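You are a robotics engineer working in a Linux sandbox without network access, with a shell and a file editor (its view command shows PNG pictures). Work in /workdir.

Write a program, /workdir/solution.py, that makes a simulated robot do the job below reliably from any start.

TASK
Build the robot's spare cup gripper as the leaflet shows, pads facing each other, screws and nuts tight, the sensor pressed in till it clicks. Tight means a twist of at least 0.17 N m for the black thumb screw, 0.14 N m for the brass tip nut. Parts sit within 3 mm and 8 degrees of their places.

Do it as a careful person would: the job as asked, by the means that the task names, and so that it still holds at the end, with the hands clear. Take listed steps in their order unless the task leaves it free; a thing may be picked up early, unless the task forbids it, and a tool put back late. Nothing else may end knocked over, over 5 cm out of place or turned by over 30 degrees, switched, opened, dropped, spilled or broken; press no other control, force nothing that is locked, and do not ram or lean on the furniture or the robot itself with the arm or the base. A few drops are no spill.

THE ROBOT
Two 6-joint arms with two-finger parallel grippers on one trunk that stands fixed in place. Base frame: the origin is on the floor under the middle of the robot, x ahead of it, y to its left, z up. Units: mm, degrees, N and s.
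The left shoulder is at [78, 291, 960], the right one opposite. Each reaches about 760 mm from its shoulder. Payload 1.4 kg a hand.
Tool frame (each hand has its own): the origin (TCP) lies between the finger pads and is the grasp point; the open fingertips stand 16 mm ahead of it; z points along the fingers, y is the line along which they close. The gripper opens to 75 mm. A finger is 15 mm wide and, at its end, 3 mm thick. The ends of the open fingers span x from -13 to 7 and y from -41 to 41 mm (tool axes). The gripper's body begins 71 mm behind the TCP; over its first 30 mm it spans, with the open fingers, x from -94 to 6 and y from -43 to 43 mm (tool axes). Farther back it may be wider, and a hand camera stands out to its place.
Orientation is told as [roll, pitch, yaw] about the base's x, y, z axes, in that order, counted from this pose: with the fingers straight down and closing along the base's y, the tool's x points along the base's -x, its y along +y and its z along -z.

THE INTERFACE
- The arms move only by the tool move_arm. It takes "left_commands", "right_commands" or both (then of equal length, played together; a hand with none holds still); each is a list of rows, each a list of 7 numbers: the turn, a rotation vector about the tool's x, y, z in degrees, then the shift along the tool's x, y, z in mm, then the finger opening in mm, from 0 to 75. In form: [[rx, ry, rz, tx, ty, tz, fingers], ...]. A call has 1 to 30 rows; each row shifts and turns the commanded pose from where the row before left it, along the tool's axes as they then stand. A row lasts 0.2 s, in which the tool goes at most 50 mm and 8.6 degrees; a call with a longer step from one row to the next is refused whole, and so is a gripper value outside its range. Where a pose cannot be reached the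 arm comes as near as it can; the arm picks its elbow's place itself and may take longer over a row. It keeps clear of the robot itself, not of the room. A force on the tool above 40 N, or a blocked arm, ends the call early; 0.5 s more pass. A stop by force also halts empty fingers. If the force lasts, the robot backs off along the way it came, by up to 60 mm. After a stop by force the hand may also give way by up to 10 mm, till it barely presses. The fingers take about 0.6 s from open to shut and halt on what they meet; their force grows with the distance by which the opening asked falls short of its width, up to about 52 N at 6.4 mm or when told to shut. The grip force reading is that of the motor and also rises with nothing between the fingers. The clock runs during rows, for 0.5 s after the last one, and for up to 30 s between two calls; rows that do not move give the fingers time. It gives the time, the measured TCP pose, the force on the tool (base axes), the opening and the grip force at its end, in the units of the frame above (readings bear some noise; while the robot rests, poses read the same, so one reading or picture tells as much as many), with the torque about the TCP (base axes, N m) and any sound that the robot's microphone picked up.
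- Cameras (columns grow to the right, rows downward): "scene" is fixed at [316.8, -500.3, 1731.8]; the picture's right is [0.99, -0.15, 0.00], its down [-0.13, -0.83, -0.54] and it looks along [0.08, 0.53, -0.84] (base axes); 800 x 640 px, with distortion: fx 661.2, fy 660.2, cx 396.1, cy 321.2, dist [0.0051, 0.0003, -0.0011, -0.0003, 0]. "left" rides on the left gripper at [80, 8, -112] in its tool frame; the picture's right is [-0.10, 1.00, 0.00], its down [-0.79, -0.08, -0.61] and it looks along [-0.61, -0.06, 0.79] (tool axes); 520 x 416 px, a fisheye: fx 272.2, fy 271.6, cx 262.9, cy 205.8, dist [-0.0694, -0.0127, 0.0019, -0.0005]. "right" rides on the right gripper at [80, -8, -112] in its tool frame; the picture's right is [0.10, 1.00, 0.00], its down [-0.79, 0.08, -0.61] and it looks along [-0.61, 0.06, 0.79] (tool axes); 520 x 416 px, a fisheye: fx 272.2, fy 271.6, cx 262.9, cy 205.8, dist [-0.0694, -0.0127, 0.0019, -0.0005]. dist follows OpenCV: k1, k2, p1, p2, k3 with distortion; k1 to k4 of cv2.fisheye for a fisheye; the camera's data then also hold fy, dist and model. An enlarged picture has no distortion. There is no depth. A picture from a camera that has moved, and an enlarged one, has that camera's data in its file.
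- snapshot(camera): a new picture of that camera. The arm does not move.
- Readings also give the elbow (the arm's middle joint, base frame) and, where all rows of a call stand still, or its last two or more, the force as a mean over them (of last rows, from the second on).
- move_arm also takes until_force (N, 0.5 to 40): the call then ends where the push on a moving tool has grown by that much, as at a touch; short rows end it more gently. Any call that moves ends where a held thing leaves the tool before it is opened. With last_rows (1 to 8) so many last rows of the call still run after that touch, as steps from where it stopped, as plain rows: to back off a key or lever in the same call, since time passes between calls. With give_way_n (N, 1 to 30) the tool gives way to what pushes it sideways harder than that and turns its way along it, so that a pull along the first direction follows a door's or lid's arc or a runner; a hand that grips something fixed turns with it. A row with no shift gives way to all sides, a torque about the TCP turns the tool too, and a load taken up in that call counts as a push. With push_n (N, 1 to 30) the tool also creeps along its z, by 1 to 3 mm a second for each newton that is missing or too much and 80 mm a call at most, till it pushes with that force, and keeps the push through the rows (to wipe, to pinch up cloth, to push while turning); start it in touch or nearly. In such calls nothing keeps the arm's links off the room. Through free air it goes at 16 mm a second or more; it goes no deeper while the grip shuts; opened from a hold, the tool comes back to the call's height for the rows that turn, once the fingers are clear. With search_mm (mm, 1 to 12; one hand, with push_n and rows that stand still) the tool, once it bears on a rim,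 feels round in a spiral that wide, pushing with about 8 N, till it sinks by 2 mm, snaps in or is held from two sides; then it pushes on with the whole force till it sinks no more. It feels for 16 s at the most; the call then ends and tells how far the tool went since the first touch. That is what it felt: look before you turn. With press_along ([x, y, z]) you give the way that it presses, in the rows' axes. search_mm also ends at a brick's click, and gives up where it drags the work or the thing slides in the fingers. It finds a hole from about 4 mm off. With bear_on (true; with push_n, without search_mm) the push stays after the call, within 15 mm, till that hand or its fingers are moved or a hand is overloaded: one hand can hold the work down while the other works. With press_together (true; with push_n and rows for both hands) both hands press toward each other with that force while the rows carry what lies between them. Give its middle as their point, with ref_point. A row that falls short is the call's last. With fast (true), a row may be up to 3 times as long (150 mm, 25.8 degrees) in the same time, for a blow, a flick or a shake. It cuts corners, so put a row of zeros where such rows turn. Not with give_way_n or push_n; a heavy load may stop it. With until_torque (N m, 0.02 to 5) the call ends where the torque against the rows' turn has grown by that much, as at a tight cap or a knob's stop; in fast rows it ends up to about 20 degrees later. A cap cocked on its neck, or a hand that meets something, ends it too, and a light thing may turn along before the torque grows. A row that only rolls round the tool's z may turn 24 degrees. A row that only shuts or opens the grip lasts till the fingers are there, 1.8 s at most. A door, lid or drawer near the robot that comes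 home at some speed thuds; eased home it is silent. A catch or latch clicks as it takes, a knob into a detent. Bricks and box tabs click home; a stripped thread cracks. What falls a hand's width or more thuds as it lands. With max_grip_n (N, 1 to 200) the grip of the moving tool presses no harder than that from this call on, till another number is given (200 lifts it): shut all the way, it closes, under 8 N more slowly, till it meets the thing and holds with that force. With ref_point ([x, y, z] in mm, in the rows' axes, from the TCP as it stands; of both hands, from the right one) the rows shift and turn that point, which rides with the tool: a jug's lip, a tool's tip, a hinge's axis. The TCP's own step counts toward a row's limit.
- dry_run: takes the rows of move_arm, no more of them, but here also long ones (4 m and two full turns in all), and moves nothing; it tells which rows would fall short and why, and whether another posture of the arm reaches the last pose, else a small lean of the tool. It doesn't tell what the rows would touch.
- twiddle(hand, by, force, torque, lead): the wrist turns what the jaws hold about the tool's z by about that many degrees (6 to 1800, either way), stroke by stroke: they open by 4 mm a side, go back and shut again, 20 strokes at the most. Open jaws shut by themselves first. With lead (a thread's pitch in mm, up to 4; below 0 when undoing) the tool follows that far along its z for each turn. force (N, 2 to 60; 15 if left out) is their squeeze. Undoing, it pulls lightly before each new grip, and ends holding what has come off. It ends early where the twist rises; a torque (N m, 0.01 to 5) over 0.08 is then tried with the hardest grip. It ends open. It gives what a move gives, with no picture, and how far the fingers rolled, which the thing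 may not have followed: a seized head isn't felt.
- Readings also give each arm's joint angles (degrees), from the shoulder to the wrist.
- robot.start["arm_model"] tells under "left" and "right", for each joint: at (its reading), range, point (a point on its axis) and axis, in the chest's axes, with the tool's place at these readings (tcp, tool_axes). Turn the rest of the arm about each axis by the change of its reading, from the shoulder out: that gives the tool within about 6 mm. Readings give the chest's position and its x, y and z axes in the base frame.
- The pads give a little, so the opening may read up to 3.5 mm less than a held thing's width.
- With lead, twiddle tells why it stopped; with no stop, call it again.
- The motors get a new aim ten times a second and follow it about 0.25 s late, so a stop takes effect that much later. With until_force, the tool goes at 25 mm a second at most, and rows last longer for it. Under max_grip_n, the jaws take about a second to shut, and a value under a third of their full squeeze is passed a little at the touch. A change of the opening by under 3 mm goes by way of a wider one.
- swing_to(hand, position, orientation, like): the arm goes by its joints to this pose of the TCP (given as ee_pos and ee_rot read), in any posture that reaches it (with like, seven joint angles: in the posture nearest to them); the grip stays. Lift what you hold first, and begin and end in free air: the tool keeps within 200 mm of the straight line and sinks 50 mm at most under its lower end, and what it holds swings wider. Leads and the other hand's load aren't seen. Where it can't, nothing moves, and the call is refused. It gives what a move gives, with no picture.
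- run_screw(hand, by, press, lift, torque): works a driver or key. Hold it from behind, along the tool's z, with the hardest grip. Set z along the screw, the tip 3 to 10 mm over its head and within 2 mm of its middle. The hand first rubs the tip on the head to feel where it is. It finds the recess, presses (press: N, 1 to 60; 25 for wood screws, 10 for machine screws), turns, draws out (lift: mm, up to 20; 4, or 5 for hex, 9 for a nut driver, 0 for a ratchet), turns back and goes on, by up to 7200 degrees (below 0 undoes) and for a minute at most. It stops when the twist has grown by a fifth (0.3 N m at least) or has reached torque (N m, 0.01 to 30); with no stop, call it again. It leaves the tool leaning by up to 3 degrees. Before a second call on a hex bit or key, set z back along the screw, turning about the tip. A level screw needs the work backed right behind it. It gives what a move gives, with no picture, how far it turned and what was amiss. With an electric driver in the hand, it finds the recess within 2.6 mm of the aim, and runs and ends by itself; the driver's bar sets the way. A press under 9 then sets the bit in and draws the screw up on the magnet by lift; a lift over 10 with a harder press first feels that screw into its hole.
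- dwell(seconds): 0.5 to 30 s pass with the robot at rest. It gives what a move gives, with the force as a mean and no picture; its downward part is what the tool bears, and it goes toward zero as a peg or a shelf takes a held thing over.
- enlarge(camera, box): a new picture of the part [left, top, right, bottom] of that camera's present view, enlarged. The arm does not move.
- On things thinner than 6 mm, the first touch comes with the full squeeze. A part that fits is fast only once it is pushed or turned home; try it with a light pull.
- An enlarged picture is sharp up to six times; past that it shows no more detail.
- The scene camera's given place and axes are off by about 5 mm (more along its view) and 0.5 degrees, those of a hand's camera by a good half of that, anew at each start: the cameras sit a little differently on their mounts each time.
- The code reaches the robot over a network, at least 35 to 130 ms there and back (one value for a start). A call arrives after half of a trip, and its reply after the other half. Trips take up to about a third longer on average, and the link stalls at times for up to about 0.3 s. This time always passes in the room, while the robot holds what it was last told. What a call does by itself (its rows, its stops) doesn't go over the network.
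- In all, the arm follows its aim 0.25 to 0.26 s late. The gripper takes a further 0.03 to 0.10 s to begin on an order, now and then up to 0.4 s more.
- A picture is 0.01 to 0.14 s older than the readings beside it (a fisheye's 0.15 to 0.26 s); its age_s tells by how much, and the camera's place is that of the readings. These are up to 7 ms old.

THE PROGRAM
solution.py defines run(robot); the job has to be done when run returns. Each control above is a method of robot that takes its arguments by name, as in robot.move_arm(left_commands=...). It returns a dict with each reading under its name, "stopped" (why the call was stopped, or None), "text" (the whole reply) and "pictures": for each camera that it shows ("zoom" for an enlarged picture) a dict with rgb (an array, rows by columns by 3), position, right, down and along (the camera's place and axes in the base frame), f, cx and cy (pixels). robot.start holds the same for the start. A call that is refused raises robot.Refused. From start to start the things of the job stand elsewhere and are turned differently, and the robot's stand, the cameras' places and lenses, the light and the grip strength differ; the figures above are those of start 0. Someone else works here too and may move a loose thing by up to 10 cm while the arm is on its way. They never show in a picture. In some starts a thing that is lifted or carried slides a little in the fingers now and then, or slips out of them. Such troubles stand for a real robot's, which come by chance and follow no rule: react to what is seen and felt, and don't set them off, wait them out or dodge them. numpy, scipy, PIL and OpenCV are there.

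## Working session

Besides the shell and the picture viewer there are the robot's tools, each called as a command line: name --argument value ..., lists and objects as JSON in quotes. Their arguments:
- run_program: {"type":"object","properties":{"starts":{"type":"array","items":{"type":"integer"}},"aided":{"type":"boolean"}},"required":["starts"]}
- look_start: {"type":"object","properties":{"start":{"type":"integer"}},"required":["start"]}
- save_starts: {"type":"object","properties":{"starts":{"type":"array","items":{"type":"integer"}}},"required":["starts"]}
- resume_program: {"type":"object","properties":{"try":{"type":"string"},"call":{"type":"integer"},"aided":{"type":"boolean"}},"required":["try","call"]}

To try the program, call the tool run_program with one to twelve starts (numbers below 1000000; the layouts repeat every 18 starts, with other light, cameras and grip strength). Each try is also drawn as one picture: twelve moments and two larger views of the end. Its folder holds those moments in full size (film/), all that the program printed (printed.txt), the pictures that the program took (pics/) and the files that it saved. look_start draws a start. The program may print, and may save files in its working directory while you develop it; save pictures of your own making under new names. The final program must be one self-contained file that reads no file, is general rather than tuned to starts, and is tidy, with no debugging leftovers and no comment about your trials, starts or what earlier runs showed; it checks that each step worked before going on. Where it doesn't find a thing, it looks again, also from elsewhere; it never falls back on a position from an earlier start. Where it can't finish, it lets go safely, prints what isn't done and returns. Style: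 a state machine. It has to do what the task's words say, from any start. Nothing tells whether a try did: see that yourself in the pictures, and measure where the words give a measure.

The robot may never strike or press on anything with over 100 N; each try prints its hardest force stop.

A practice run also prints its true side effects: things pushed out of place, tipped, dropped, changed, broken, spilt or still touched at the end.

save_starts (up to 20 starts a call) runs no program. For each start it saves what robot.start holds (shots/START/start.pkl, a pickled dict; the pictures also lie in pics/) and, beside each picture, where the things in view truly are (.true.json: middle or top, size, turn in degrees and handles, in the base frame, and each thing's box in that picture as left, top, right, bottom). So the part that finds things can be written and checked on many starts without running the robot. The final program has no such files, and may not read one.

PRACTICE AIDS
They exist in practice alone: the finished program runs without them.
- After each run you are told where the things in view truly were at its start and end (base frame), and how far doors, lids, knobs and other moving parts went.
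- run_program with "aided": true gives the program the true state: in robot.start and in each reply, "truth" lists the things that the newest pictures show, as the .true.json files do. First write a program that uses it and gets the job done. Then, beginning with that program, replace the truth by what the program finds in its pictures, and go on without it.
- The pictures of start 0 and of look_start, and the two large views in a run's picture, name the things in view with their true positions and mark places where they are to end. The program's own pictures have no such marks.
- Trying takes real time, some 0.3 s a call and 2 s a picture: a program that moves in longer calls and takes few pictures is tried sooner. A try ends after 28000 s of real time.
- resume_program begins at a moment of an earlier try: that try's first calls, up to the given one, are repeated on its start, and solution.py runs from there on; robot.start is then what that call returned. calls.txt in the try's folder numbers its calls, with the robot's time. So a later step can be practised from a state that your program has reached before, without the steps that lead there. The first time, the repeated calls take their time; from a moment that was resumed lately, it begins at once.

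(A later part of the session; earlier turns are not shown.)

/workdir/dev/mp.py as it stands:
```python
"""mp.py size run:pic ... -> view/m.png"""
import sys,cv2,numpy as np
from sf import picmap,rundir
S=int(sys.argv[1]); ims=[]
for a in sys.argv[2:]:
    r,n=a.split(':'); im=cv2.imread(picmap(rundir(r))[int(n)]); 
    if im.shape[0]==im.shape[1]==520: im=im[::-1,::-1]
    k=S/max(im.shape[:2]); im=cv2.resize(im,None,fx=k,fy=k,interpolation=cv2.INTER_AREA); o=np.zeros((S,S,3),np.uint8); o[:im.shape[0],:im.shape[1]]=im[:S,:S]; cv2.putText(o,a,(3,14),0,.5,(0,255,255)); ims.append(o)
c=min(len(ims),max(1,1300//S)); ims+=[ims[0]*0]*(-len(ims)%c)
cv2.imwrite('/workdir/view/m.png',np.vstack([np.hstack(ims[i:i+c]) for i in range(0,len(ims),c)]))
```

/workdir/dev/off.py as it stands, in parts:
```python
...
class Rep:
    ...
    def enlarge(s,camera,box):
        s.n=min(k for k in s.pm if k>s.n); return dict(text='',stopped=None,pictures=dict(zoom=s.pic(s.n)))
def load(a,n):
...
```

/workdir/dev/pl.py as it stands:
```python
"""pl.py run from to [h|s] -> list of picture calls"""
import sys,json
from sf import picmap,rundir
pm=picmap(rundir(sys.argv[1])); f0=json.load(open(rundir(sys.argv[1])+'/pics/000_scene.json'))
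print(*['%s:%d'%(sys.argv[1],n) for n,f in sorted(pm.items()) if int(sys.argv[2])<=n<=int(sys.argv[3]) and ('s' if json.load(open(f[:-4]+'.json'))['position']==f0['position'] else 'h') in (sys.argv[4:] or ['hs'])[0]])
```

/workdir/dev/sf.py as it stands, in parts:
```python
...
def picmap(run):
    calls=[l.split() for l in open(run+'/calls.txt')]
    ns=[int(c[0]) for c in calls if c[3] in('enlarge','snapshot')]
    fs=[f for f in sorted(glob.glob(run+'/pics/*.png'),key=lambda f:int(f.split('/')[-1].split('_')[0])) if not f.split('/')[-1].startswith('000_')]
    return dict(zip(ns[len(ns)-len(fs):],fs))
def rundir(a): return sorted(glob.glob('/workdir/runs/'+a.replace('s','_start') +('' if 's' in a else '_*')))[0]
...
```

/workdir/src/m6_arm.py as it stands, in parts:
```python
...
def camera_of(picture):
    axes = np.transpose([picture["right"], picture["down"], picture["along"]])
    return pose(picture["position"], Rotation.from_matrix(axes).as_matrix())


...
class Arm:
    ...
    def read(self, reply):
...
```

View /workdir/view/m.png

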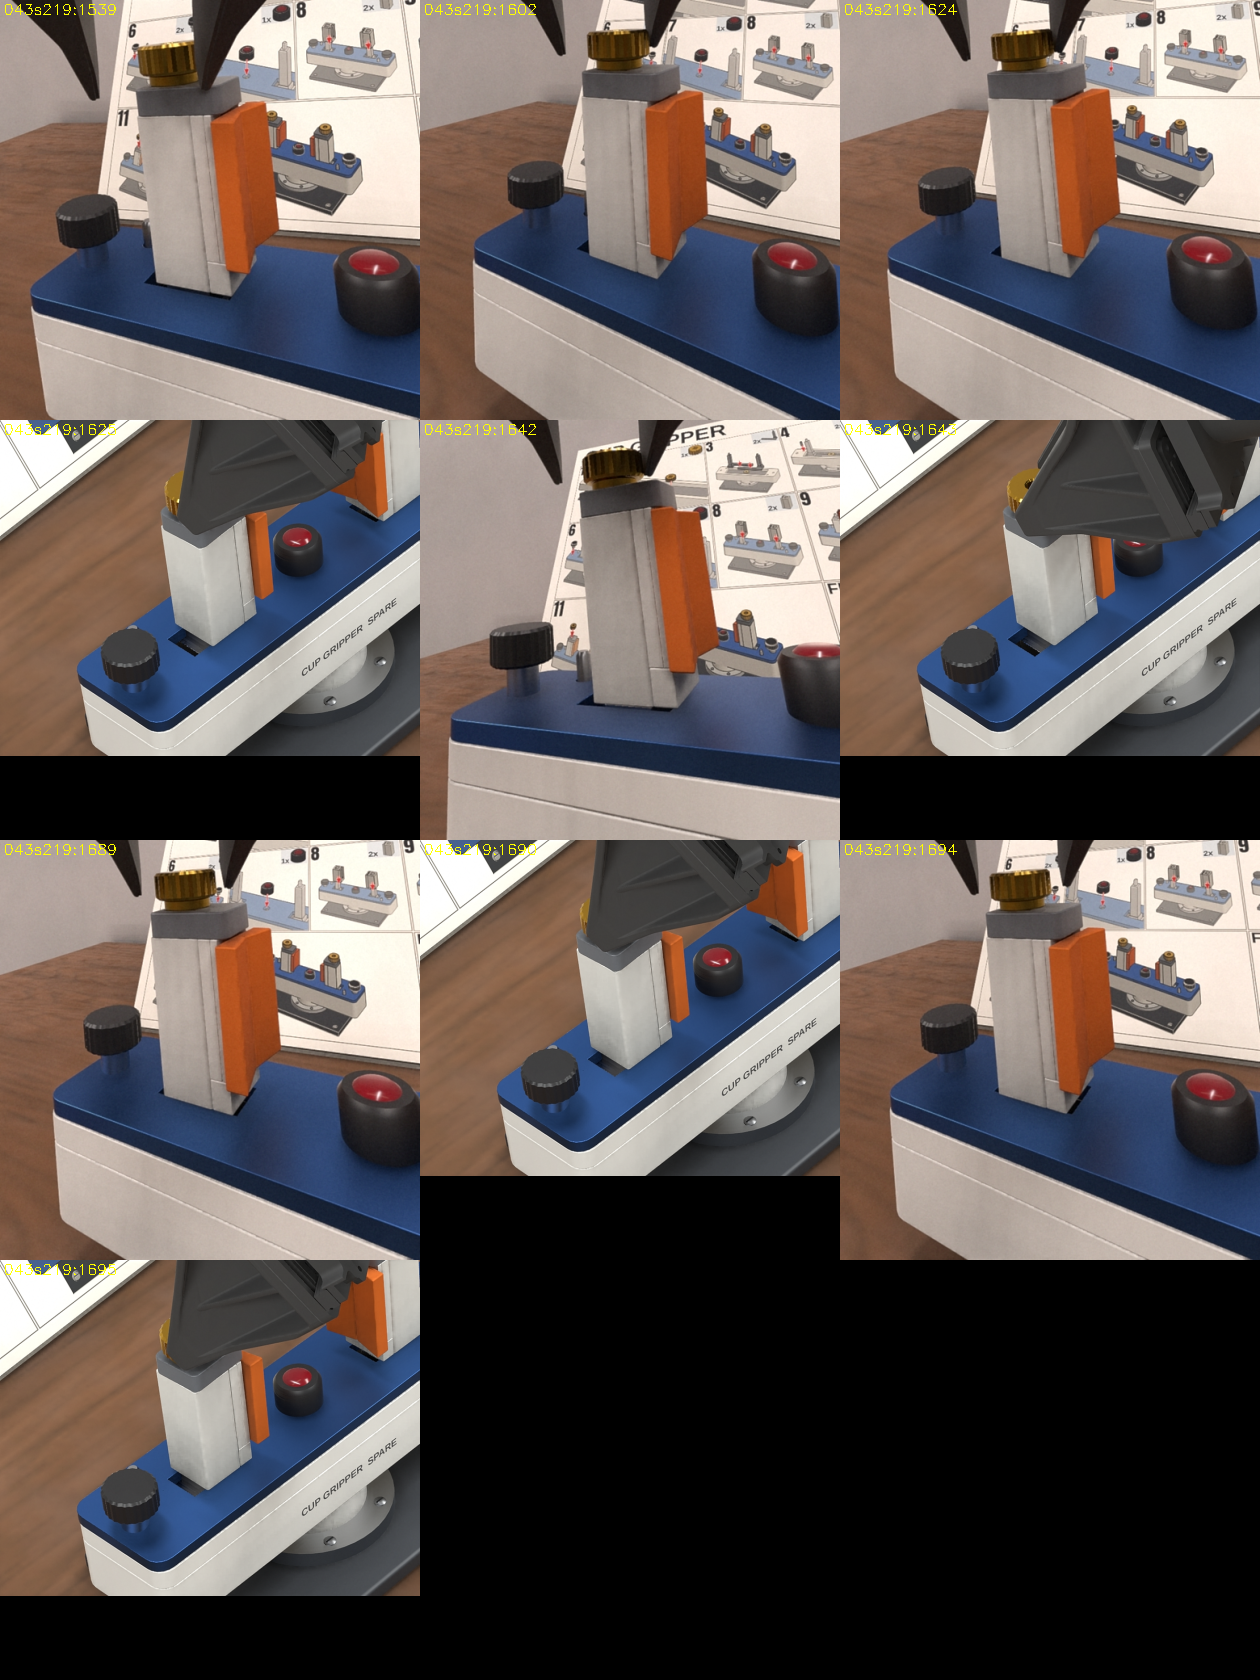

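```bash
cd /workdir; ls runs | grep -v "_start[0-9]*$" | tail -5; cat > solution.py <<'EOF'
import numpy as np
from scipy.spatial.transform import Rotation
DOWN = np.diag([-1.0, 1, -1])
def run(robot):
    state = dict(r=robot.start)
    def up():
        return (Rotation.from_euler("xyz", state["r"]["left_ee_rot"], degrees=True).as_matrix() @ DOWN)[2]
    def turn(by, rows, opening, **k):
        state["r"] = robot.move_arm(left_commands=[[0] * 6 + [opening]] + [[*map(float, up() * by / rows), 0, 0, 0, opening]] * rows + [[0] * 6 + [opening]] * 2, ref_point=[-2, 0, 12], **k)
    def tell(label):
        r = state["r"]
        t = robot.enlarge(camera="left", box=[150, 60, 380, 300]).get("truth")
        if isinstance(t, dict): t = sum([v if isinstance(v, list) else [v] for v in t.values()], [])
        print(label, r["left_opening"], r["left_wrist_torque"][2], [{k: v for k, v in x.items() if k != "box" and k != "name"} for x in t if "nut" in str(x)][:2])
    tell("start")
    turn(28, 8, 31); tell("back")
    turn(-4, 2, 31); tell("idle")
    for k in range(5):
        turn(-5, 2, 0, max_grip_n=40); tell("tighten")
    turn(4, 2, 31, max_grip_n=200); tell("idle back")
    for k in range(5):
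        turn(5, 2, 0, max_grip_n=40); tell("undo")
EOF
```

```text
(no output)
```

resume_program --try "043_start219" --call 1697 --aided true

```text
start 219: the program ran to its end; ended at 2587 s after 27 calls; force stops 2, the hardest at 41 N; side effects: gripper nut1 is still touched; picture: runs/044_start219/film.png
truly, at the start (base frame, mm): brass pinion middle [587.0, -91.0, 745.0], turned -15.0 degrees; blue cover middle [681.0, 322.0, 755.0], turned -143.0 degrees; jaw rack middle [732.0, 49.0, 786.0], turned 117.0 degrees; steel dowel middle [305.0, -38.0, 759.0], turned -132.0 degrees; white finger middle [671.0, 158.0, 768.0], turned 168.0 degrees; orange pad middle [350.0, 39.0, 762.0], turned 167.0 degrees; grey tip plate middle [406.0, 23.0, 744.0], turned -180.0 degrees; jaw rack middle [575.0, 194.0, 786.0], turned 148.0 degrees; steel dowel middle [271.0, -74.0, 759.0], turned -132.0 degrees; white finger middle [420.0, -236.0, 768.0], turned -67.0 degrees; orange pad middle [436.0, -104.0, 762.0], turned -38.0 degrees; grey tip plate middle [537.0, -122.0, 744.0], turned -13.0 degrees; cup sensor middle [402.0, -153.0, 750.0], turned -36.0 degrees; black thumb screw middle [495.0, 125.0, 758.0], turned -146.0 degrees; brass tip nut middle [433.0, -315.0, 747.0], turned -44.0 degrees; black thumb screw middle [466.0, -145.0, 758.0], turned 87.0 degrees
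truly, at the end (base frame, mm): blue cover middle [552.0, 14.0, 813.0], turned 45.0 degrees; jaw rack middle [531.0, 1.0, 846.0], turned -135.0 degrees; steel dowel middle [479.0, -35.0, 813.0], turned -169.0 degrees; white finger middle [591.0, 52.0, 846.0], turned 46.0 degrees; orange pad middle [522.0, -15.0, 850.0], turned -135.0 degrees; grey tip plate middle [513.0, -25.0, 878.0], turned -135.0 degrees; jaw rack middle [572.0, 26.0, 847.0], turned 45.0 degrees; steel dowel middle [624.0, 63.0, 813.0], turned -122.0 degrees; white finger middle [512.0, -25.0, 846.0], turned -135.0 degrees; orange pad middle [581.0, 41.0, 851.0], turned 46.0 degrees; grey tip plate middle [590.0, 51.0, 879.0], turned 49.0 degrees; cup sensor middle [552.0, 14.0, 820.0], turned -17.0 degrees; black thumb screw middle [624.0, 86.0, 820.0], turned 166.0 degrees; brass tip nut middle [510.0, -28.0, 890.0], turned -58.0 degrees; black thumb screw middle [479.0, -58.0, 820.0], turned 68.0 degrees; brass tip nut middle [594.0, 54.0, 890.0], turned -135.0 degrees
start 31.3 0.02 [{'centre': [510.0, -28.0, 890.0], 'size': [22.0, 22.0, 14.0], 'yaw': -58.0, 'tilt': 0, 'foot_top_z': [883.0, 897.0]}]
back 31.3 -0.04 [{'centre': [510.0, -28.0, 890.0], 'size': [22.0, 22.0, 14.0], 'yaw': -58.0, 'tilt': 0, 'foot_top_z': [883.0, 897.0]}]
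idle 31.3 0.03 [{'centre': [510.0, -28.0, 890.0], 'size': [22.0, 22.0, 14.0], 'yaw': -58.0, 'tilt': 0, 'foot_top_z': [883.0, 897.0]}]
tighten 22.0 0.31 [{'centre': [510.0, -28.0, 890.0], 'size': [22.0, 22.0, 14.0], 'yaw': -58.0, 'tilt': 0, 'foot_top_z': [883.0, 897.0]}]
tighten 21.7 0.28 [{'centre': [510.0, -28.0, 890.0], 'size': [22.0, 22.0, 14.0], 'yaw': -58.0, 'tilt': 0, 'foot_top_z': [883.0, 897.0]}]
tighten 21.4 0.2 [{'centre': [510.0, -28.0, 890.0], 'size': [22.0, 22.0, 14.0], 'yaw': -58.0, 'tilt': 0, 'foot_top_z': [883.0, 897.0]}]
tighten 21.4 0.3 [{'centre': [510.0, -28.0, 890.0], 'size': [22.0, 22.0, 14.0], 'yaw': -58.0, 'tilt': 0, 'foot_top_z': [883.0, 897.0]}]
tighten 21.4 0.48 [{'centre': [510.0, -28.0, 890.0], 'size': [22.0, 22.0, 14.0], 'yaw': -58.0, 'tilt': 0, 'foot_top_z': [883.0, 897.0]}]
idle back 30.4 -0.01 [{'centre': [510.0, -28.0, 890.0], 'size': [22.0, 22.0, 14.0], 'yaw': -58.0, 'tilt': 0, 'foot_top_z': [883.0, 897.0]}]
undo 21.4 -0.15 [{'centre': [510.0, -28.0, 890.0], 'size': [22.0, 22.0, 14.0], 'yaw': -58.0, 'tilt': 0, 'foot_top_z': [883.0, 897.0]}]
undo 21.4 -0.18 [{'centre': [510.0, -28.0, 890.0], 'size': [22.0, 22.0, 14.0], 'yaw': -58.0, 'tilt': 0, 'foot_top_z': [883.0, 897.0]}]
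undo 21.4 -0.2 [{'centre': [510.0, -28.0, 890.0], 'size': [22.0, 22.0, 14.0], 'yaw': -58.0, 'tilt': 0, 'foot_top_z': [883.0, 897.0]}]
undo 21.4 -0.28 [{'centre': [510.0, -28.0, 890.0], 'size': [22.0, 22.0, 14.0], 'yaw': -58.0, 'tilt': 0, 'foot_top_z': [883.0, 897.0]}]
undo 21.4 -0.16 [{'centre': [510.0, -28.0, 890.0], 'size': [22.0, 22.0, 14.0], 'yaw': -58.0, 'tilt': 0, 'foot_top_z': [883.0, 897.0]}]
```

```bash
cd /workdir; python - <<'EOF'
s=open('solution.py').read()
s=s.replace('''t = robot.enlarge(camera="left", box=[150, 60, 380, 300]).get("truth")''','''t = robot.snapshot(camera="left").get("truth") + robot.snapshot(camera="scene").get("truth")''')
s=s.replace('''[{k: v for k, v in x.items() if k != "box" and k != "name"} for x in t if "nut" in str(x)][:2]''','''sorted({(x["name"][-5:], x["yaw"]) for x in t if ("nut" in x["name"] or "rack" in x["name"]) and x["centre"][0] > 555})''')
s=s.replace('''        turn(-5, 2, 0, max_grip_n=40); tell("tighten")
''','''        turn(-5, 2, 0, max_grip_n=40); tell("tighten")
''')
open('solution.py','w').write(s)
EOF
```

```text
(no output)
```

resume_program --try "043_start219" --call 1697 --aided true

```text
start 219: the program ran to its end; ended at 2588 s after 41 calls; force stops 0; side effects: gripper tip1 is still touched; gripper nut1 is still touched; picture: runs/045_start219/film.png
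truly, at the start (base frame, mm): brass pinion middle [587.0, -91.0, 745.0], turned -15.0 degrees; blue cover middle [681.0, 322.0, 755.0], turned -143.0 degrees; jaw rack middle [732.0, 49.0, 786.0], turned 117.0 degrees; steel dowel middle [305.0, -38.0, 759.0], turned -132.0 degrees; white finger middle [671.0, 158.0, 768.0], turned 168.0 degrees; orange pad middle [350.0, 39.0, 762.0], turned 167.0 degrees; grey tip plate middle [406.0, 23.0, 744.0], turned -180.0 degrees; jaw rack middle [575.0, 194.0, 786.0], turned 148.0 degrees; steel dowel middle [271.0, -74.0, 759.0], turned -132.0 degrees; white finger middle [420.0, -236.0, 768.0], turned -67.0 degrees; orange pad middle [436.0, -104.0, 762.0], turned -38.0 degrees; grey tip plate middle [537.0, -122.0, 744.0], turned -13.0 degrees; cup sensor middle [402.0, -153.0, 750.0], turned -36.0 degrees; black thumb screw middle [495.0, 125.0, 758.0], turned -146.0 degrees; brass tip nut middle [433.0, -315.0, 747.0], turned -44.0 degrees; black thumb screw middle [466.0, -145.0, 758.0], turned 87.0 degrees
truly, at the end (base frame, mm): blue cover middle [552.0, 14.0, 813.0], turned 45.0 degrees; steel dowel middle [479.0, -35.0, 813.0], turned -169.0 degrees; white finger middle [592.0, 52.0, 846.0], turned 46.0 degrees; orange pad middle [522.0, -15.0, 850.0], turned -135.0 degrees; grey tip plate middle [513.0, -25.0, 878.0], turned -135.0 degrees; jaw rack middle [573.0, 27.0, 847.0], turned 45.0 degrees; white finger middle [512.0, -25.0, 846.0], turned -135.0 degrees; orange pad middle [582.0, 42.0, 851.0], turned 46.0 degrees; grey tip plate middle [591.0, 51.0, 879.0], turned 49.0 degrees; cup sensor middle [552.0, 14.0, 820.0], turned -17.0 degrees; black thumb screw middle [624.0, 86.0, 820.0], turned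 166.0 degrees; brass tip nut middle [510.0, -28.0, 890.0], turned -58.0 degrees; black thumb screw middle [479.0, -58.0, 820.0], turned 68.0 degrees; brass tip nut middle [595.0, 55.0, 890.0], turned -136.0 degrees; leaflet middle [785.0, -156.0, 873.0], turned -129.0 degrees; plate rest middle [681.0, 322.0, 746.0], turned -143.0 degrees
start 31.3 0.02 [(' rack', 44.0), ('p nut', -150.0)]
back 31.3 -0.04 [(' rack', 44.0), ('p nut', -150.0)]
idle 31.3 0.03 [(' rack', 44.0), ('p nut', -150.0)]
tighten 22.0 0.08 [(' rack', 44.0), ('p nut', -154.0)]
tighten 22.0 0.11 [(' rack', 44.0), ('p nut', -159.0)]
tighten 22.0 0.18 [(' rack', 44.0), ('p nut', -164.0)]
tighten 21.7 0.3 [(' rack', 44.0), ('p nut', -164.0)]
tighten 21.7 0.25 [(' rack', 44.0), ('p nut', -164.0)]
idle back 30.7 -0.01 [(' rack', 44.0), ('p nut', -163.0)]
undo 21.4 -0.08 [(' rack', 45.0), ('p nut', -156.0)]
undo 21.4 -0.06 [(' rack', 45.0), ('p nut', -151.0)]
undo 21.4 -0.1 [(' rack', 45.0), ('p nut', -146.0)]
undo 21.4 -0.12 [(' rack', 45.0), ('p nut', -141.0)]
undo 21.4 -0.13 [(' rack', 45.0), ('p nut', -136.0)]
```

```bash
cd /workdir; cat > solution.py <<'EOF'
import numpy as np
from scipy.spatial.transform import Rotation
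DOWN = np.diag([-1.0, 1, -1])
def run(robot):
    state = dict(r=robot.start)
    def axes():
        return Rotation.from_euler("xyz", state["r"]["left_ee_rot"], degrees=True).as_matrix() @ DOWN
    P = np.array([-2, 0, 12.0])
    def turn(by, rows, opening, rise=0.0, **k):
        state["r"] = robot.move_arm(left_commands=[[0] * 6 + [opening]] + [[*map(float, UP * by / rows), *map(float, UP * rise / rows), opening]] * rows + [[0] * 6 + [opening]] * 1, ref_point=list(P), **k)
    UP = axes()[2]
    def tell(label):
        r = state["r"]
        t = robot.snapshot(camera="left").get("truth")
        if not any("nut" in x["name"] and x["centre"][0] > 555 for x in t): t = robot.snapshot(camera="scene").get("truth")
        about = r["left_wrist_torque"][2] - np.cross(axes() @ P, r["left_force"])[2] / 1000
        print(label, r["left_opening"], r["left_wrist_torque"][2], round(about, 2), r["left_force"], sorted({x["yaw"] for x in t if "nut" in x["name"] and x["centre"][0] > 555}))
    turn(24, 6, 31, 1.5)
    turn(-24, 6, 31); tell("idle")
    for f in (10, 16, 22, 28, 34, 40, 46):
        turn(24, 6, 31, max_grip_n=200); turn(-24, 6, 0, max_grip_n=f); tell("tighten %d" % f)
    for k in range(4):
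        turn(24, 6, 0, max_grip_n=50); tell("undo"); turn(-24, 6, 31, max_grip_n=200)
    for f in (10, 10, 10, 10, 16, 16, 22, 28, 34, 40):
        turn(24, 6, 31, max_grip_n=200); turn(-24, 6, 0, max_grip_n=f); tell("again %d" % f)
EOF
```

```text
(no output)
```

resume_program --try "043_start219" --call 1697 --aided true

```text
start 219: the program ran to its end; ended at 2676 s after 66 calls; force stops 0; side effects: gripper nut1 is still touched; picture: runs/046_start219/film.png
truly, at the start (base frame, mm): brass pinion middle [587.0, -91.0, 745.0], turned -15.0 degrees; blue cover middle [681.0, 322.0, 755.0], turned -143.0 degrees; jaw rack middle [732.0, 49.0, 786.0], turned 117.0 degrees; steel dowel middle [305.0, -38.0, 759.0], turned -132.0 degrees; white finger middle [671.0, 158.0, 768.0], turned 168.0 degrees; orange pad middle [350.0, 39.0, 762.0], turned 167.0 degrees; grey tip plate middle [406.0, 23.0, 744.0], turned -180.0 degrees; jaw rack middle [575.0, 194.0, 786.0], turned 148.0 degrees; steel dowel middle [271.0, -74.0, 759.0], turned -132.0 degrees; white finger middle [420.0, -236.0, 768.0], turned -67.0 degrees; orange pad middle [436.0, -104.0, 762.0], turned -38.0 degrees; grey tip plate middle [537.0, -122.0, 744.0], turned -13.0 degrees; cup sensor middle [402.0, -153.0, 750.0], turned -36.0 degrees; black thumb screw middle [495.0, 125.0, 758.0], turned -146.0 degrees; brass tip nut middle [433.0, -315.0, 747.0], turned -44.0 degrees; black thumb screw middle [466.0, -145.0, 758.0], turned 87.0 degrees
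truly, at the end (base frame, mm): blue cover middle [552.0, 14.0, 813.0], turned 45.0 degrees; steel dowel middle [479.0, -35.0, 813.0], turned -169.0 degrees; white finger middle [591.0, 54.0, 846.0], turned 44.0 degrees; orange pad middle [522.0, -15.0, 850.0], turned -135.0 degrees; grey tip plate middle [513.0, -25.0, 878.0], turned -135.0 degrees; jaw rack middle [571.0, 29.0, 847.0], turned 44.0 degrees; steel dowel middle [624.0, 63.0, 813.0], turned -122.0 degrees; white finger middle [512.0, -25.0, 846.0], turned -135.0 degrees; orange pad middle [580.0, 44.0, 851.0], turned 44.0 degrees; grey tip plate middle [589.0, 54.0, 879.0], turned 47.0 degrees; cup sensor middle [552.0, 14.0, 820.0], turned -17.0 degrees; black thumb screw middle [624.0, 86.0, 820.0], turned 166.0 degrees; brass tip nut middle [510.0, -28.0, 890.0], turned -58.0 degrees; black thumb screw middle [479.0, -58.0, 820.0], turned 68.0 degrees; brass tip nut middle [592.0, 57.0, 890.0], turned -128.0 degrees; leaflet middle [785.0, -156.0, 873.0], turned -129.0 degrees
idle 31.3 0.05 0.06 [-2.5, 0.6, 0.0] [-150.0]
tighten 10 22.0 0.12 0.12 [-0.9, 0.3, -0.2] [-150.0]
tighten 16 22.0 0.12 0.12 [-0.6, 0.3, 0.0] [-150.0]
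tighten 22 21.7 0.19 0.19 [-1.4, 0.5, 0.0] [-150.0]
tighten 28 21.7 0.37 0.39 [-0.7, -1.4, 0.2] [-150.0]
tighten 34 21.7 0.35 0.36 [-0.5, -0.4, 0.6] [-150.0]
tighten 40 21.7 0.46 0.48 [-1.4, -1.3, -0.6] [-151.0]
tighten 46 21.4 0.62 0.64 [-0.3, -1.9, -0.4] [-152.0]
undo 21.4 -0.47 -0.5 [-0.1, 2.8, 0.1] [-139.0]
undo 21.7 -0.18 -0.2 [-4.8, 2.7, 1.8] [-118.0]
undo 21.7 -0.06 -0.07 [-1.6, 1.1, 5.4] [-96.0]
undo 21.4 -0.05 -0.06 [-4.3, 1.8, 1.5] [-74.0]
again 10 21.7 0.11 0.11 [0.8, -0.6, -0.8] [-96.0]
again 10 22.3 0.04 0.05 [-2.0, 0.4, -0.3] [-108.0]
again 10 22.3 0.11 0.12 [-0.8, -0.3, 0.3] [-119.0]
again 10 22.3 0.11 0.11 [-0.5, 0.8, -0.1] [-119.0]
again 16 22.0 0.17 0.18 [-1.6, 0.4, -0.1] [-119.0]
again 16 22.0 0.15 0.15 [0.8, -0.3, 0.6] [-120.0]
again 22 21.7 0.16 0.17 [-1.8, 0.2, 0.1] [-120.0]
again 28 21.4 0.25 0.27 [-0.3, -1.8, -0.9] [-123.0]
again 34 21.4 0.25 0.26 [3.5, -2.8, -0.4] [-124.0]
again 40 21.4 0.15 0.15 [0.2, 0.3, -0.6] [-128.0]
```

```bash
cd /workdir; python - <<'EOF'
s=open('solution.py').read()
s=s[:s.index('    turn(24, 6, 31, 1.5)')]+'''    turn(28, 8, 31, 1.5)
    turn(-4, 2, 31); tell("idle")
    for k in range(5):
        turn(-5, 2, 0, max_grip_n=26); tell("slow 26")
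    turn(25, 6, 31, max_grip_n=200)
    for k in range(5):
        turn(-5, 2, 0, max_grip_n=40); tell("slow 40")
'''
open('solution.py','w').write(s)
EOF
```

```text
(no output)
```

resume_program --try "043_start219" --call 1697 --aided true

```text
start 219: the program ran to its end; ended at 2585 s after 24 calls; force stops 0; side effects: gripper nut1 is still touched; picture: runs/047_start219/film.png
truly, at the start (base frame, mm): brass pinion middle [587.0, -91.0, 745.0], turned -15.0 degrees; blue cover middle [681.0, 322.0, 755.0], turned -143.0 degrees; jaw rack middle [732.0, 49.0, 786.0], turned 117.0 degrees; steel dowel middle [305.0, -38.0, 759.0], turned -132.0 degrees; white finger middle [671.0, 158.0, 768.0], turned 168.0 degrees; orange pad middle [350.0, 39.0, 762.0], turned 167.0 degrees; grey tip plate middle [406.0, 23.0, 744.0], turned -180.0 degrees; jaw rack middle [575.0, 194.0, 786.0], turned 148.0 degrees; steel dowel middle [271.0, -74.0, 759.0], turned -132.0 degrees; white finger middle [420.0, -236.0, 768.0], turned -67.0 degrees; orange pad middle [436.0, -104.0, 762.0], turned -38.0 degrees; grey tip plate middle [537.0, -122.0, 744.0], turned -13.0 degrees; cup sensor middle [402.0, -153.0, 750.0], turned -36.0 degrees; black thumb screw middle [495.0, 125.0, 758.0], turned -146.0 degrees; brass tip nut middle [433.0, -315.0, 747.0], turned -44.0 degrees; black thumb screw middle [466.0, -145.0, 758.0], turned 87.0 degrees
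truly, at the end (base frame, mm): blue cover middle [552.0, 14.0, 813.0], turned 45.0 degrees; steel dowel middle [479.0, -35.0, 813.0], turned -169.0 degrees; white finger middle [591.0, 54.0, 846.0], turned 44.0 degrees; orange pad middle [522.0, -15.0, 850.0], turned -135.0 degrees; grey tip plate middle [513.0, -25.0, 878.0], turned -135.0 degrees; jaw rack middle [571.0, 29.0, 847.0], turned 44.0 degrees; steel dowel middle [624.0, 63.0, 813.0], turned -122.0 degrees; white finger middle [512.0, -25.0, 846.0], turned -135.0 degrees; orange pad middle [580.0, 44.0, 851.0], turned 44.0 degrees; grey tip plate middle [589.0, 54.0, 879.0], turned 47.0 degrees; cup sensor middle [552.0, 14.0, 820.0], turned -17.0 degrees; black thumb screw middle [624.0, 86.0, 820.0], turned 166.0 degrees; brass tip nut middle [510.0, -28.0, 890.0], turned -58.0 degrees; black thumb screw middle [479.0, -58.0, 820.0], turned 68.0 degrees; brass tip nut middle [593.0, 58.0, 890.0], turned -151.0 degrees; leaflet middle [785.0, -156.0, 873.0], turned -129.0 degrees
idle 31.3 0.04 0.06 [2.4, -1.8, 1.0] [-150.0]
slow 26 22.0 0.18 0.19 [0.0, -0.9, -0.2] [-150.0]
slow 26 21.7 0.11 0.11 [2.0, -1.1, 0.5] [-150.0]
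slow 26 21.4 0.18 0.19 [3.2, -2.1, 0.0] [-150.0]
slow 26 21.4 0.28 0.29 [1.4, -1.6, -0.3] [-150.0]
slow 26 21.7 0.26 0.27 [0.1, -1.4, 1.2] [-150.0]
slow 40 22.0 0.29 0.3 [-1.8, -0.4, 1.7] [-151.0]
slow 40 21.7 0.26 0.27 [1.0, -1.1, 0.5] [-151.0]
slow 40 21.4 0.17 0.18 [1.0, -1.0, 0.2] [-151.0]
slow 40 21.4 0.32 0.33 [1.9, -1.8, -0.8] [-151.0]
slow 40 21.4 0.44 0.46 [0.4, -2.3, -0.8] [-151.0]
```

```bash
cd /workdir; cp snap/solution_043.py solution.py; cmp solution.py runs/043_start216/solution.py && echo "same as the file that was tried"; grep -n -i "debug\|log(\|open(\|truth\|pickle\|trial\|sleep" solution.py | grep -v "np.log"; grep -n "print(\|^import\|^from" solution.py; head -20 solution.py; cd dev; L=""; for s in $(seq 216 227); do L="$L $(python pl.py 043s$s 0 9999 h | tr ' ' '\n' | grep . | tail -1)"; done; python mp.py 260 $L $(python pl.py 043s223 1185 1198)
```

```text
same as the file that was tried
1:import functools
2:import itertools
3:import os
4:import re
8:import cv2
9:import numpy as np
10:from scipy.spatial import ConvexHull
11:from scipy.spatial.transform import Rotation
2720:                print("Setback:", trouble)
2733:        print("Not done: " + ", ".join(missing) if missing else "The gripper is built.")
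import functools
import itertools
import os
import re

os.environ.setdefault("OMP_NUM_THREADS", "1")

import cv2
import numpy as np
from scipy.spatial import ConvexHull
from scipy.spatial.transform import Rotation


# ----------------------------------------------------------------------------
# Poses: 4 x 4 matrices in mm; angles in degrees
# ----------------------------------------------------------------------------

UP = np.array([0.0, 0.0, 1.0])
FINGERS_DOWN = np.diag([-1.0, 1.0, -1.0])
```

View /workdir/view/m.png

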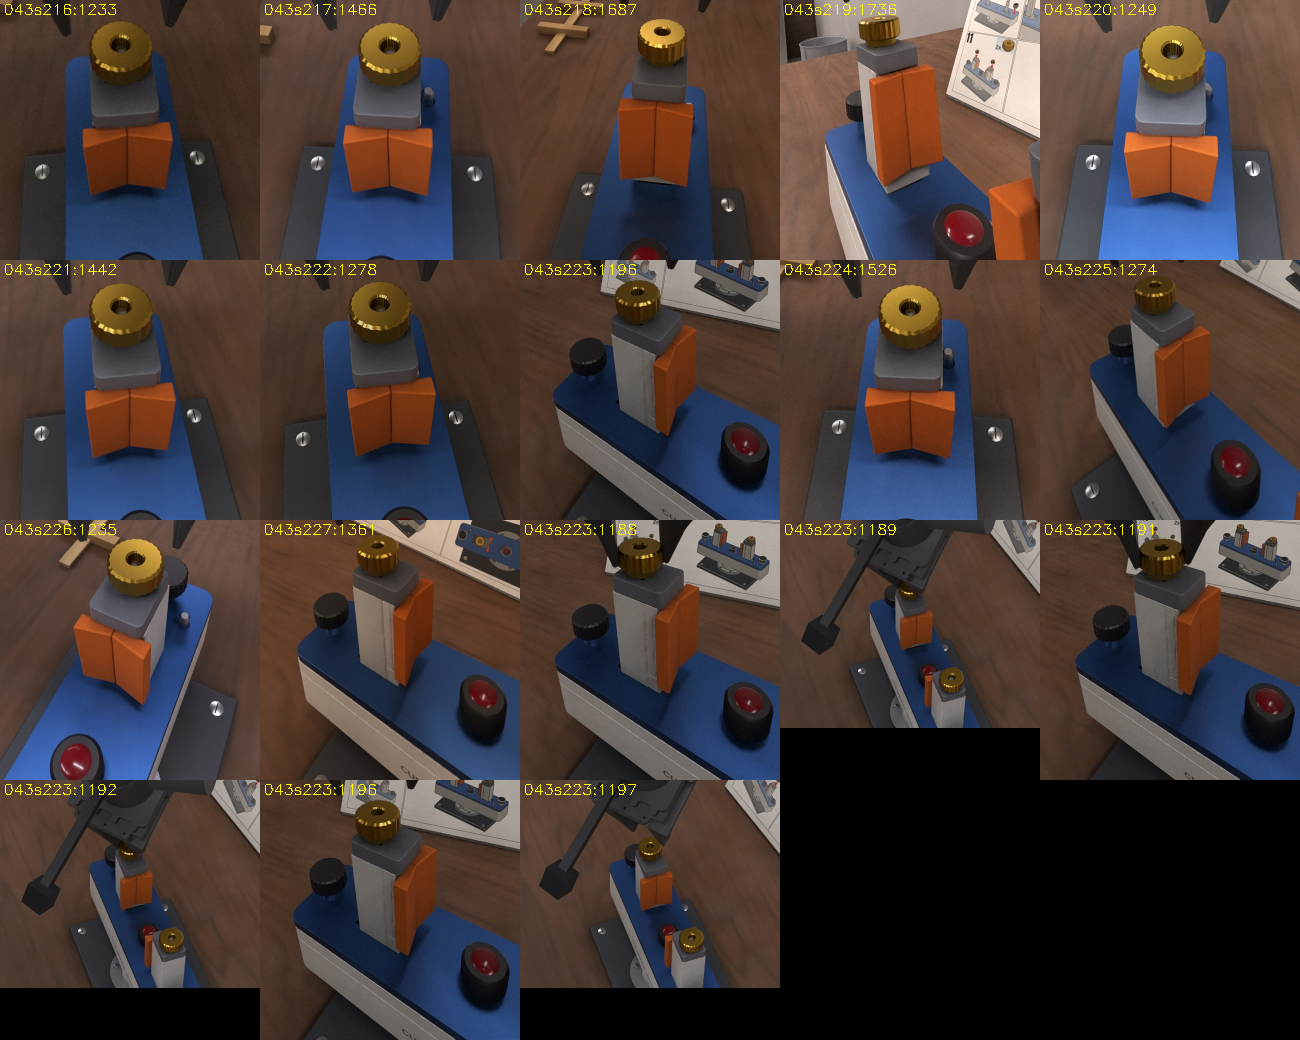

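```bash
cd /workdir/dev; cat > t23.py <<'EOF'
from off import *
ims=[]
for s in (222,223,225):
    pm=picmap(rundir('043s%d'%s)); ks=[k for k in sorted(pm) if 'scene' in json.dumps(json.load(open(pm[k][:-4]+'.json'))) or json.load(open(pm[k][:-4]+'.json'))['position'][2]>1400]
    gaps=[(a,b) for a,b in zip(sorted(pm),sorted(pm)[1:]) if b-a>17]; first=gaps[0][0]
    ks=[k for k in ks if k<=first]; hs=[k for k in sorted(pm) if k<first and k not in ks]
    pick=[k for k in hs if (lambda im:((im[...,0].astype(int)-im[...,2]>40).mean()>0.05))(cv2.imread(pm[k]))]
    print(s,first,pick[-22:])
    for k in pick[-19::2][:10]:
        im=cv2.resize(cv2.imread(pm[k]),(256,256),interpolation=cv2.INTER_AREA)[::-1,::-1].copy(); cv2.putText(im,'%d:%d'%(s,k),(2,14),0,0.5,(0,255,255)); ims.append(im)
    ims+=[ims[0]*0]*(-len(ims)%5)
cv2.imwrite('/workdir/view/m.png',np.vstack([np.hstack(ims[i:i+5]) for i in range(0,len(ims),5)]))
EOF
OMP_NUM_THREADS=1 python t23.py; cd ..; cmp solution.py runs/043_start227/solution.py && echo same
```

```text
222 434 [356, 361, 369, 374, 380, 383, 386, 391, 394, 399, 413, 419, 422, 425, 429, 433]
223 356 [269, 273, 282, 289, 292, 296, 303, 306, 312, 327, 332, 337, 340, 343, 346, 352, 355]
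225 372 [283, 287, 290, 297, 300, 305, 309, 311, 316, 317, 319, 321, 324, 337, 340, 346, 350, 357, 360, 363, 367, 371]
same
```

View /workdir/view/m.png

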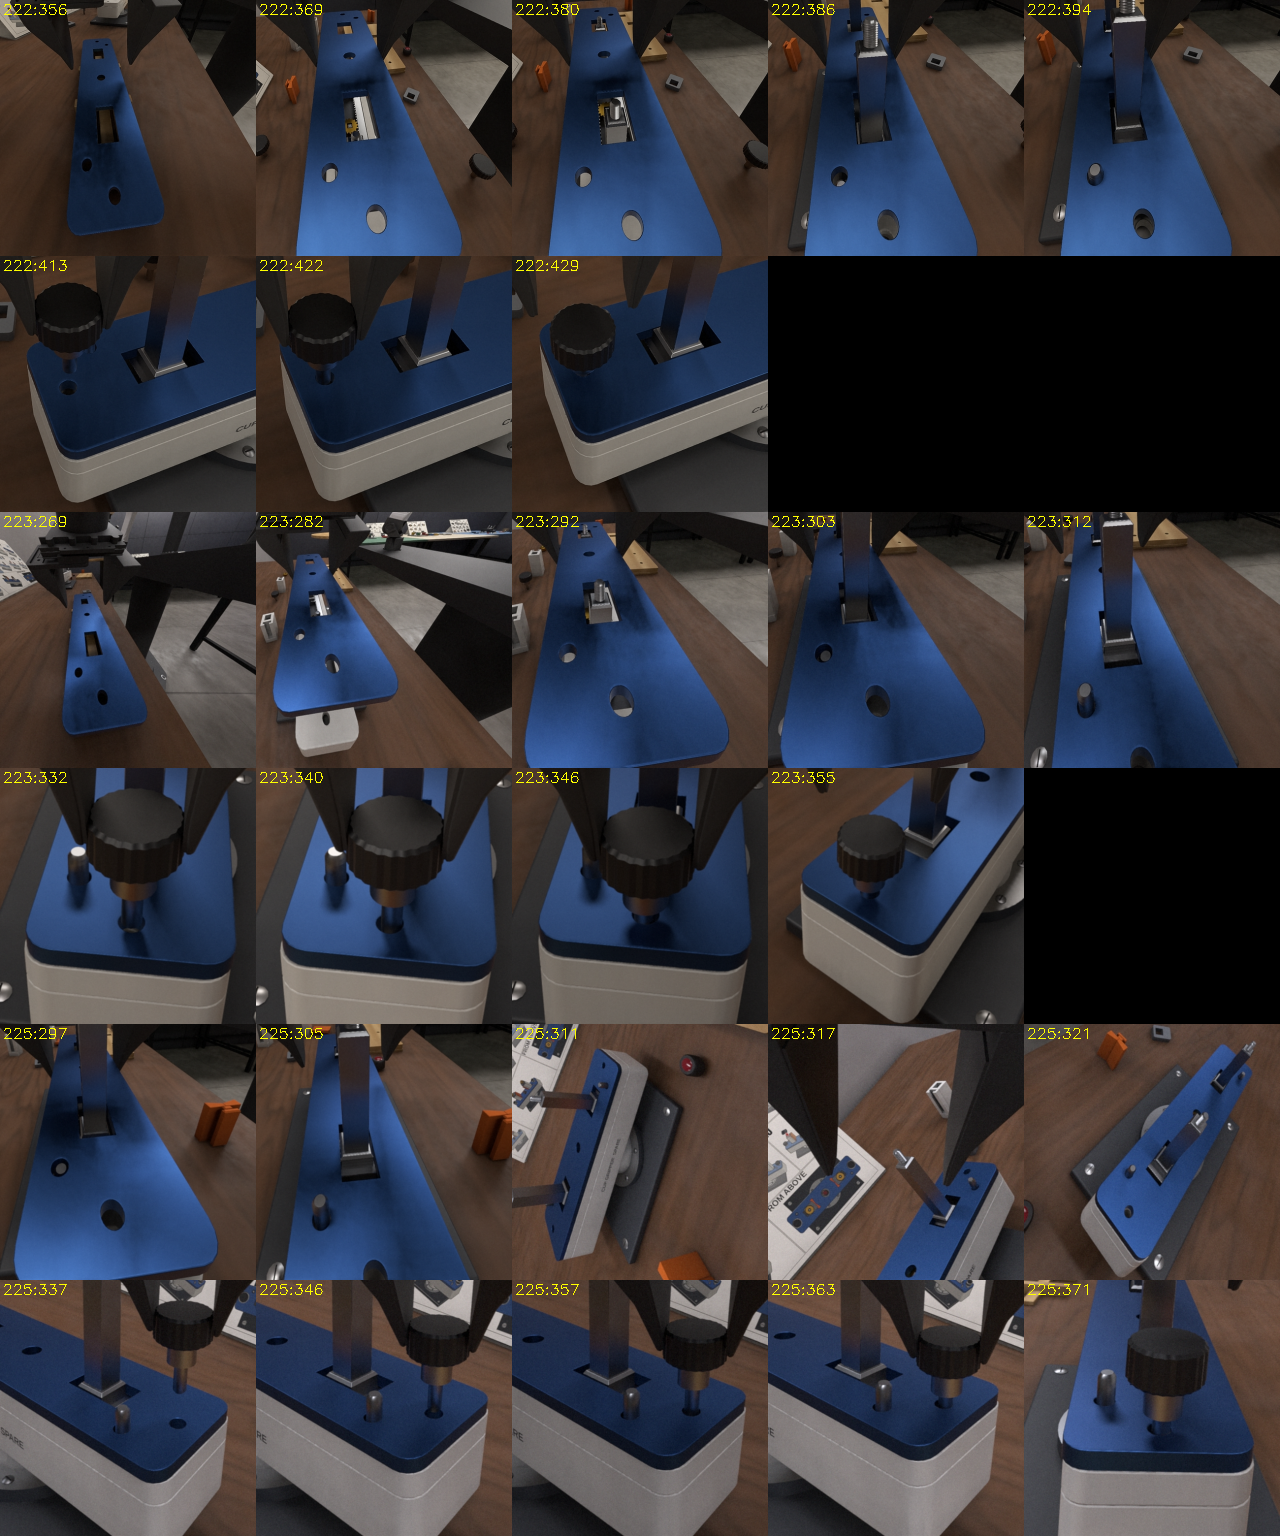

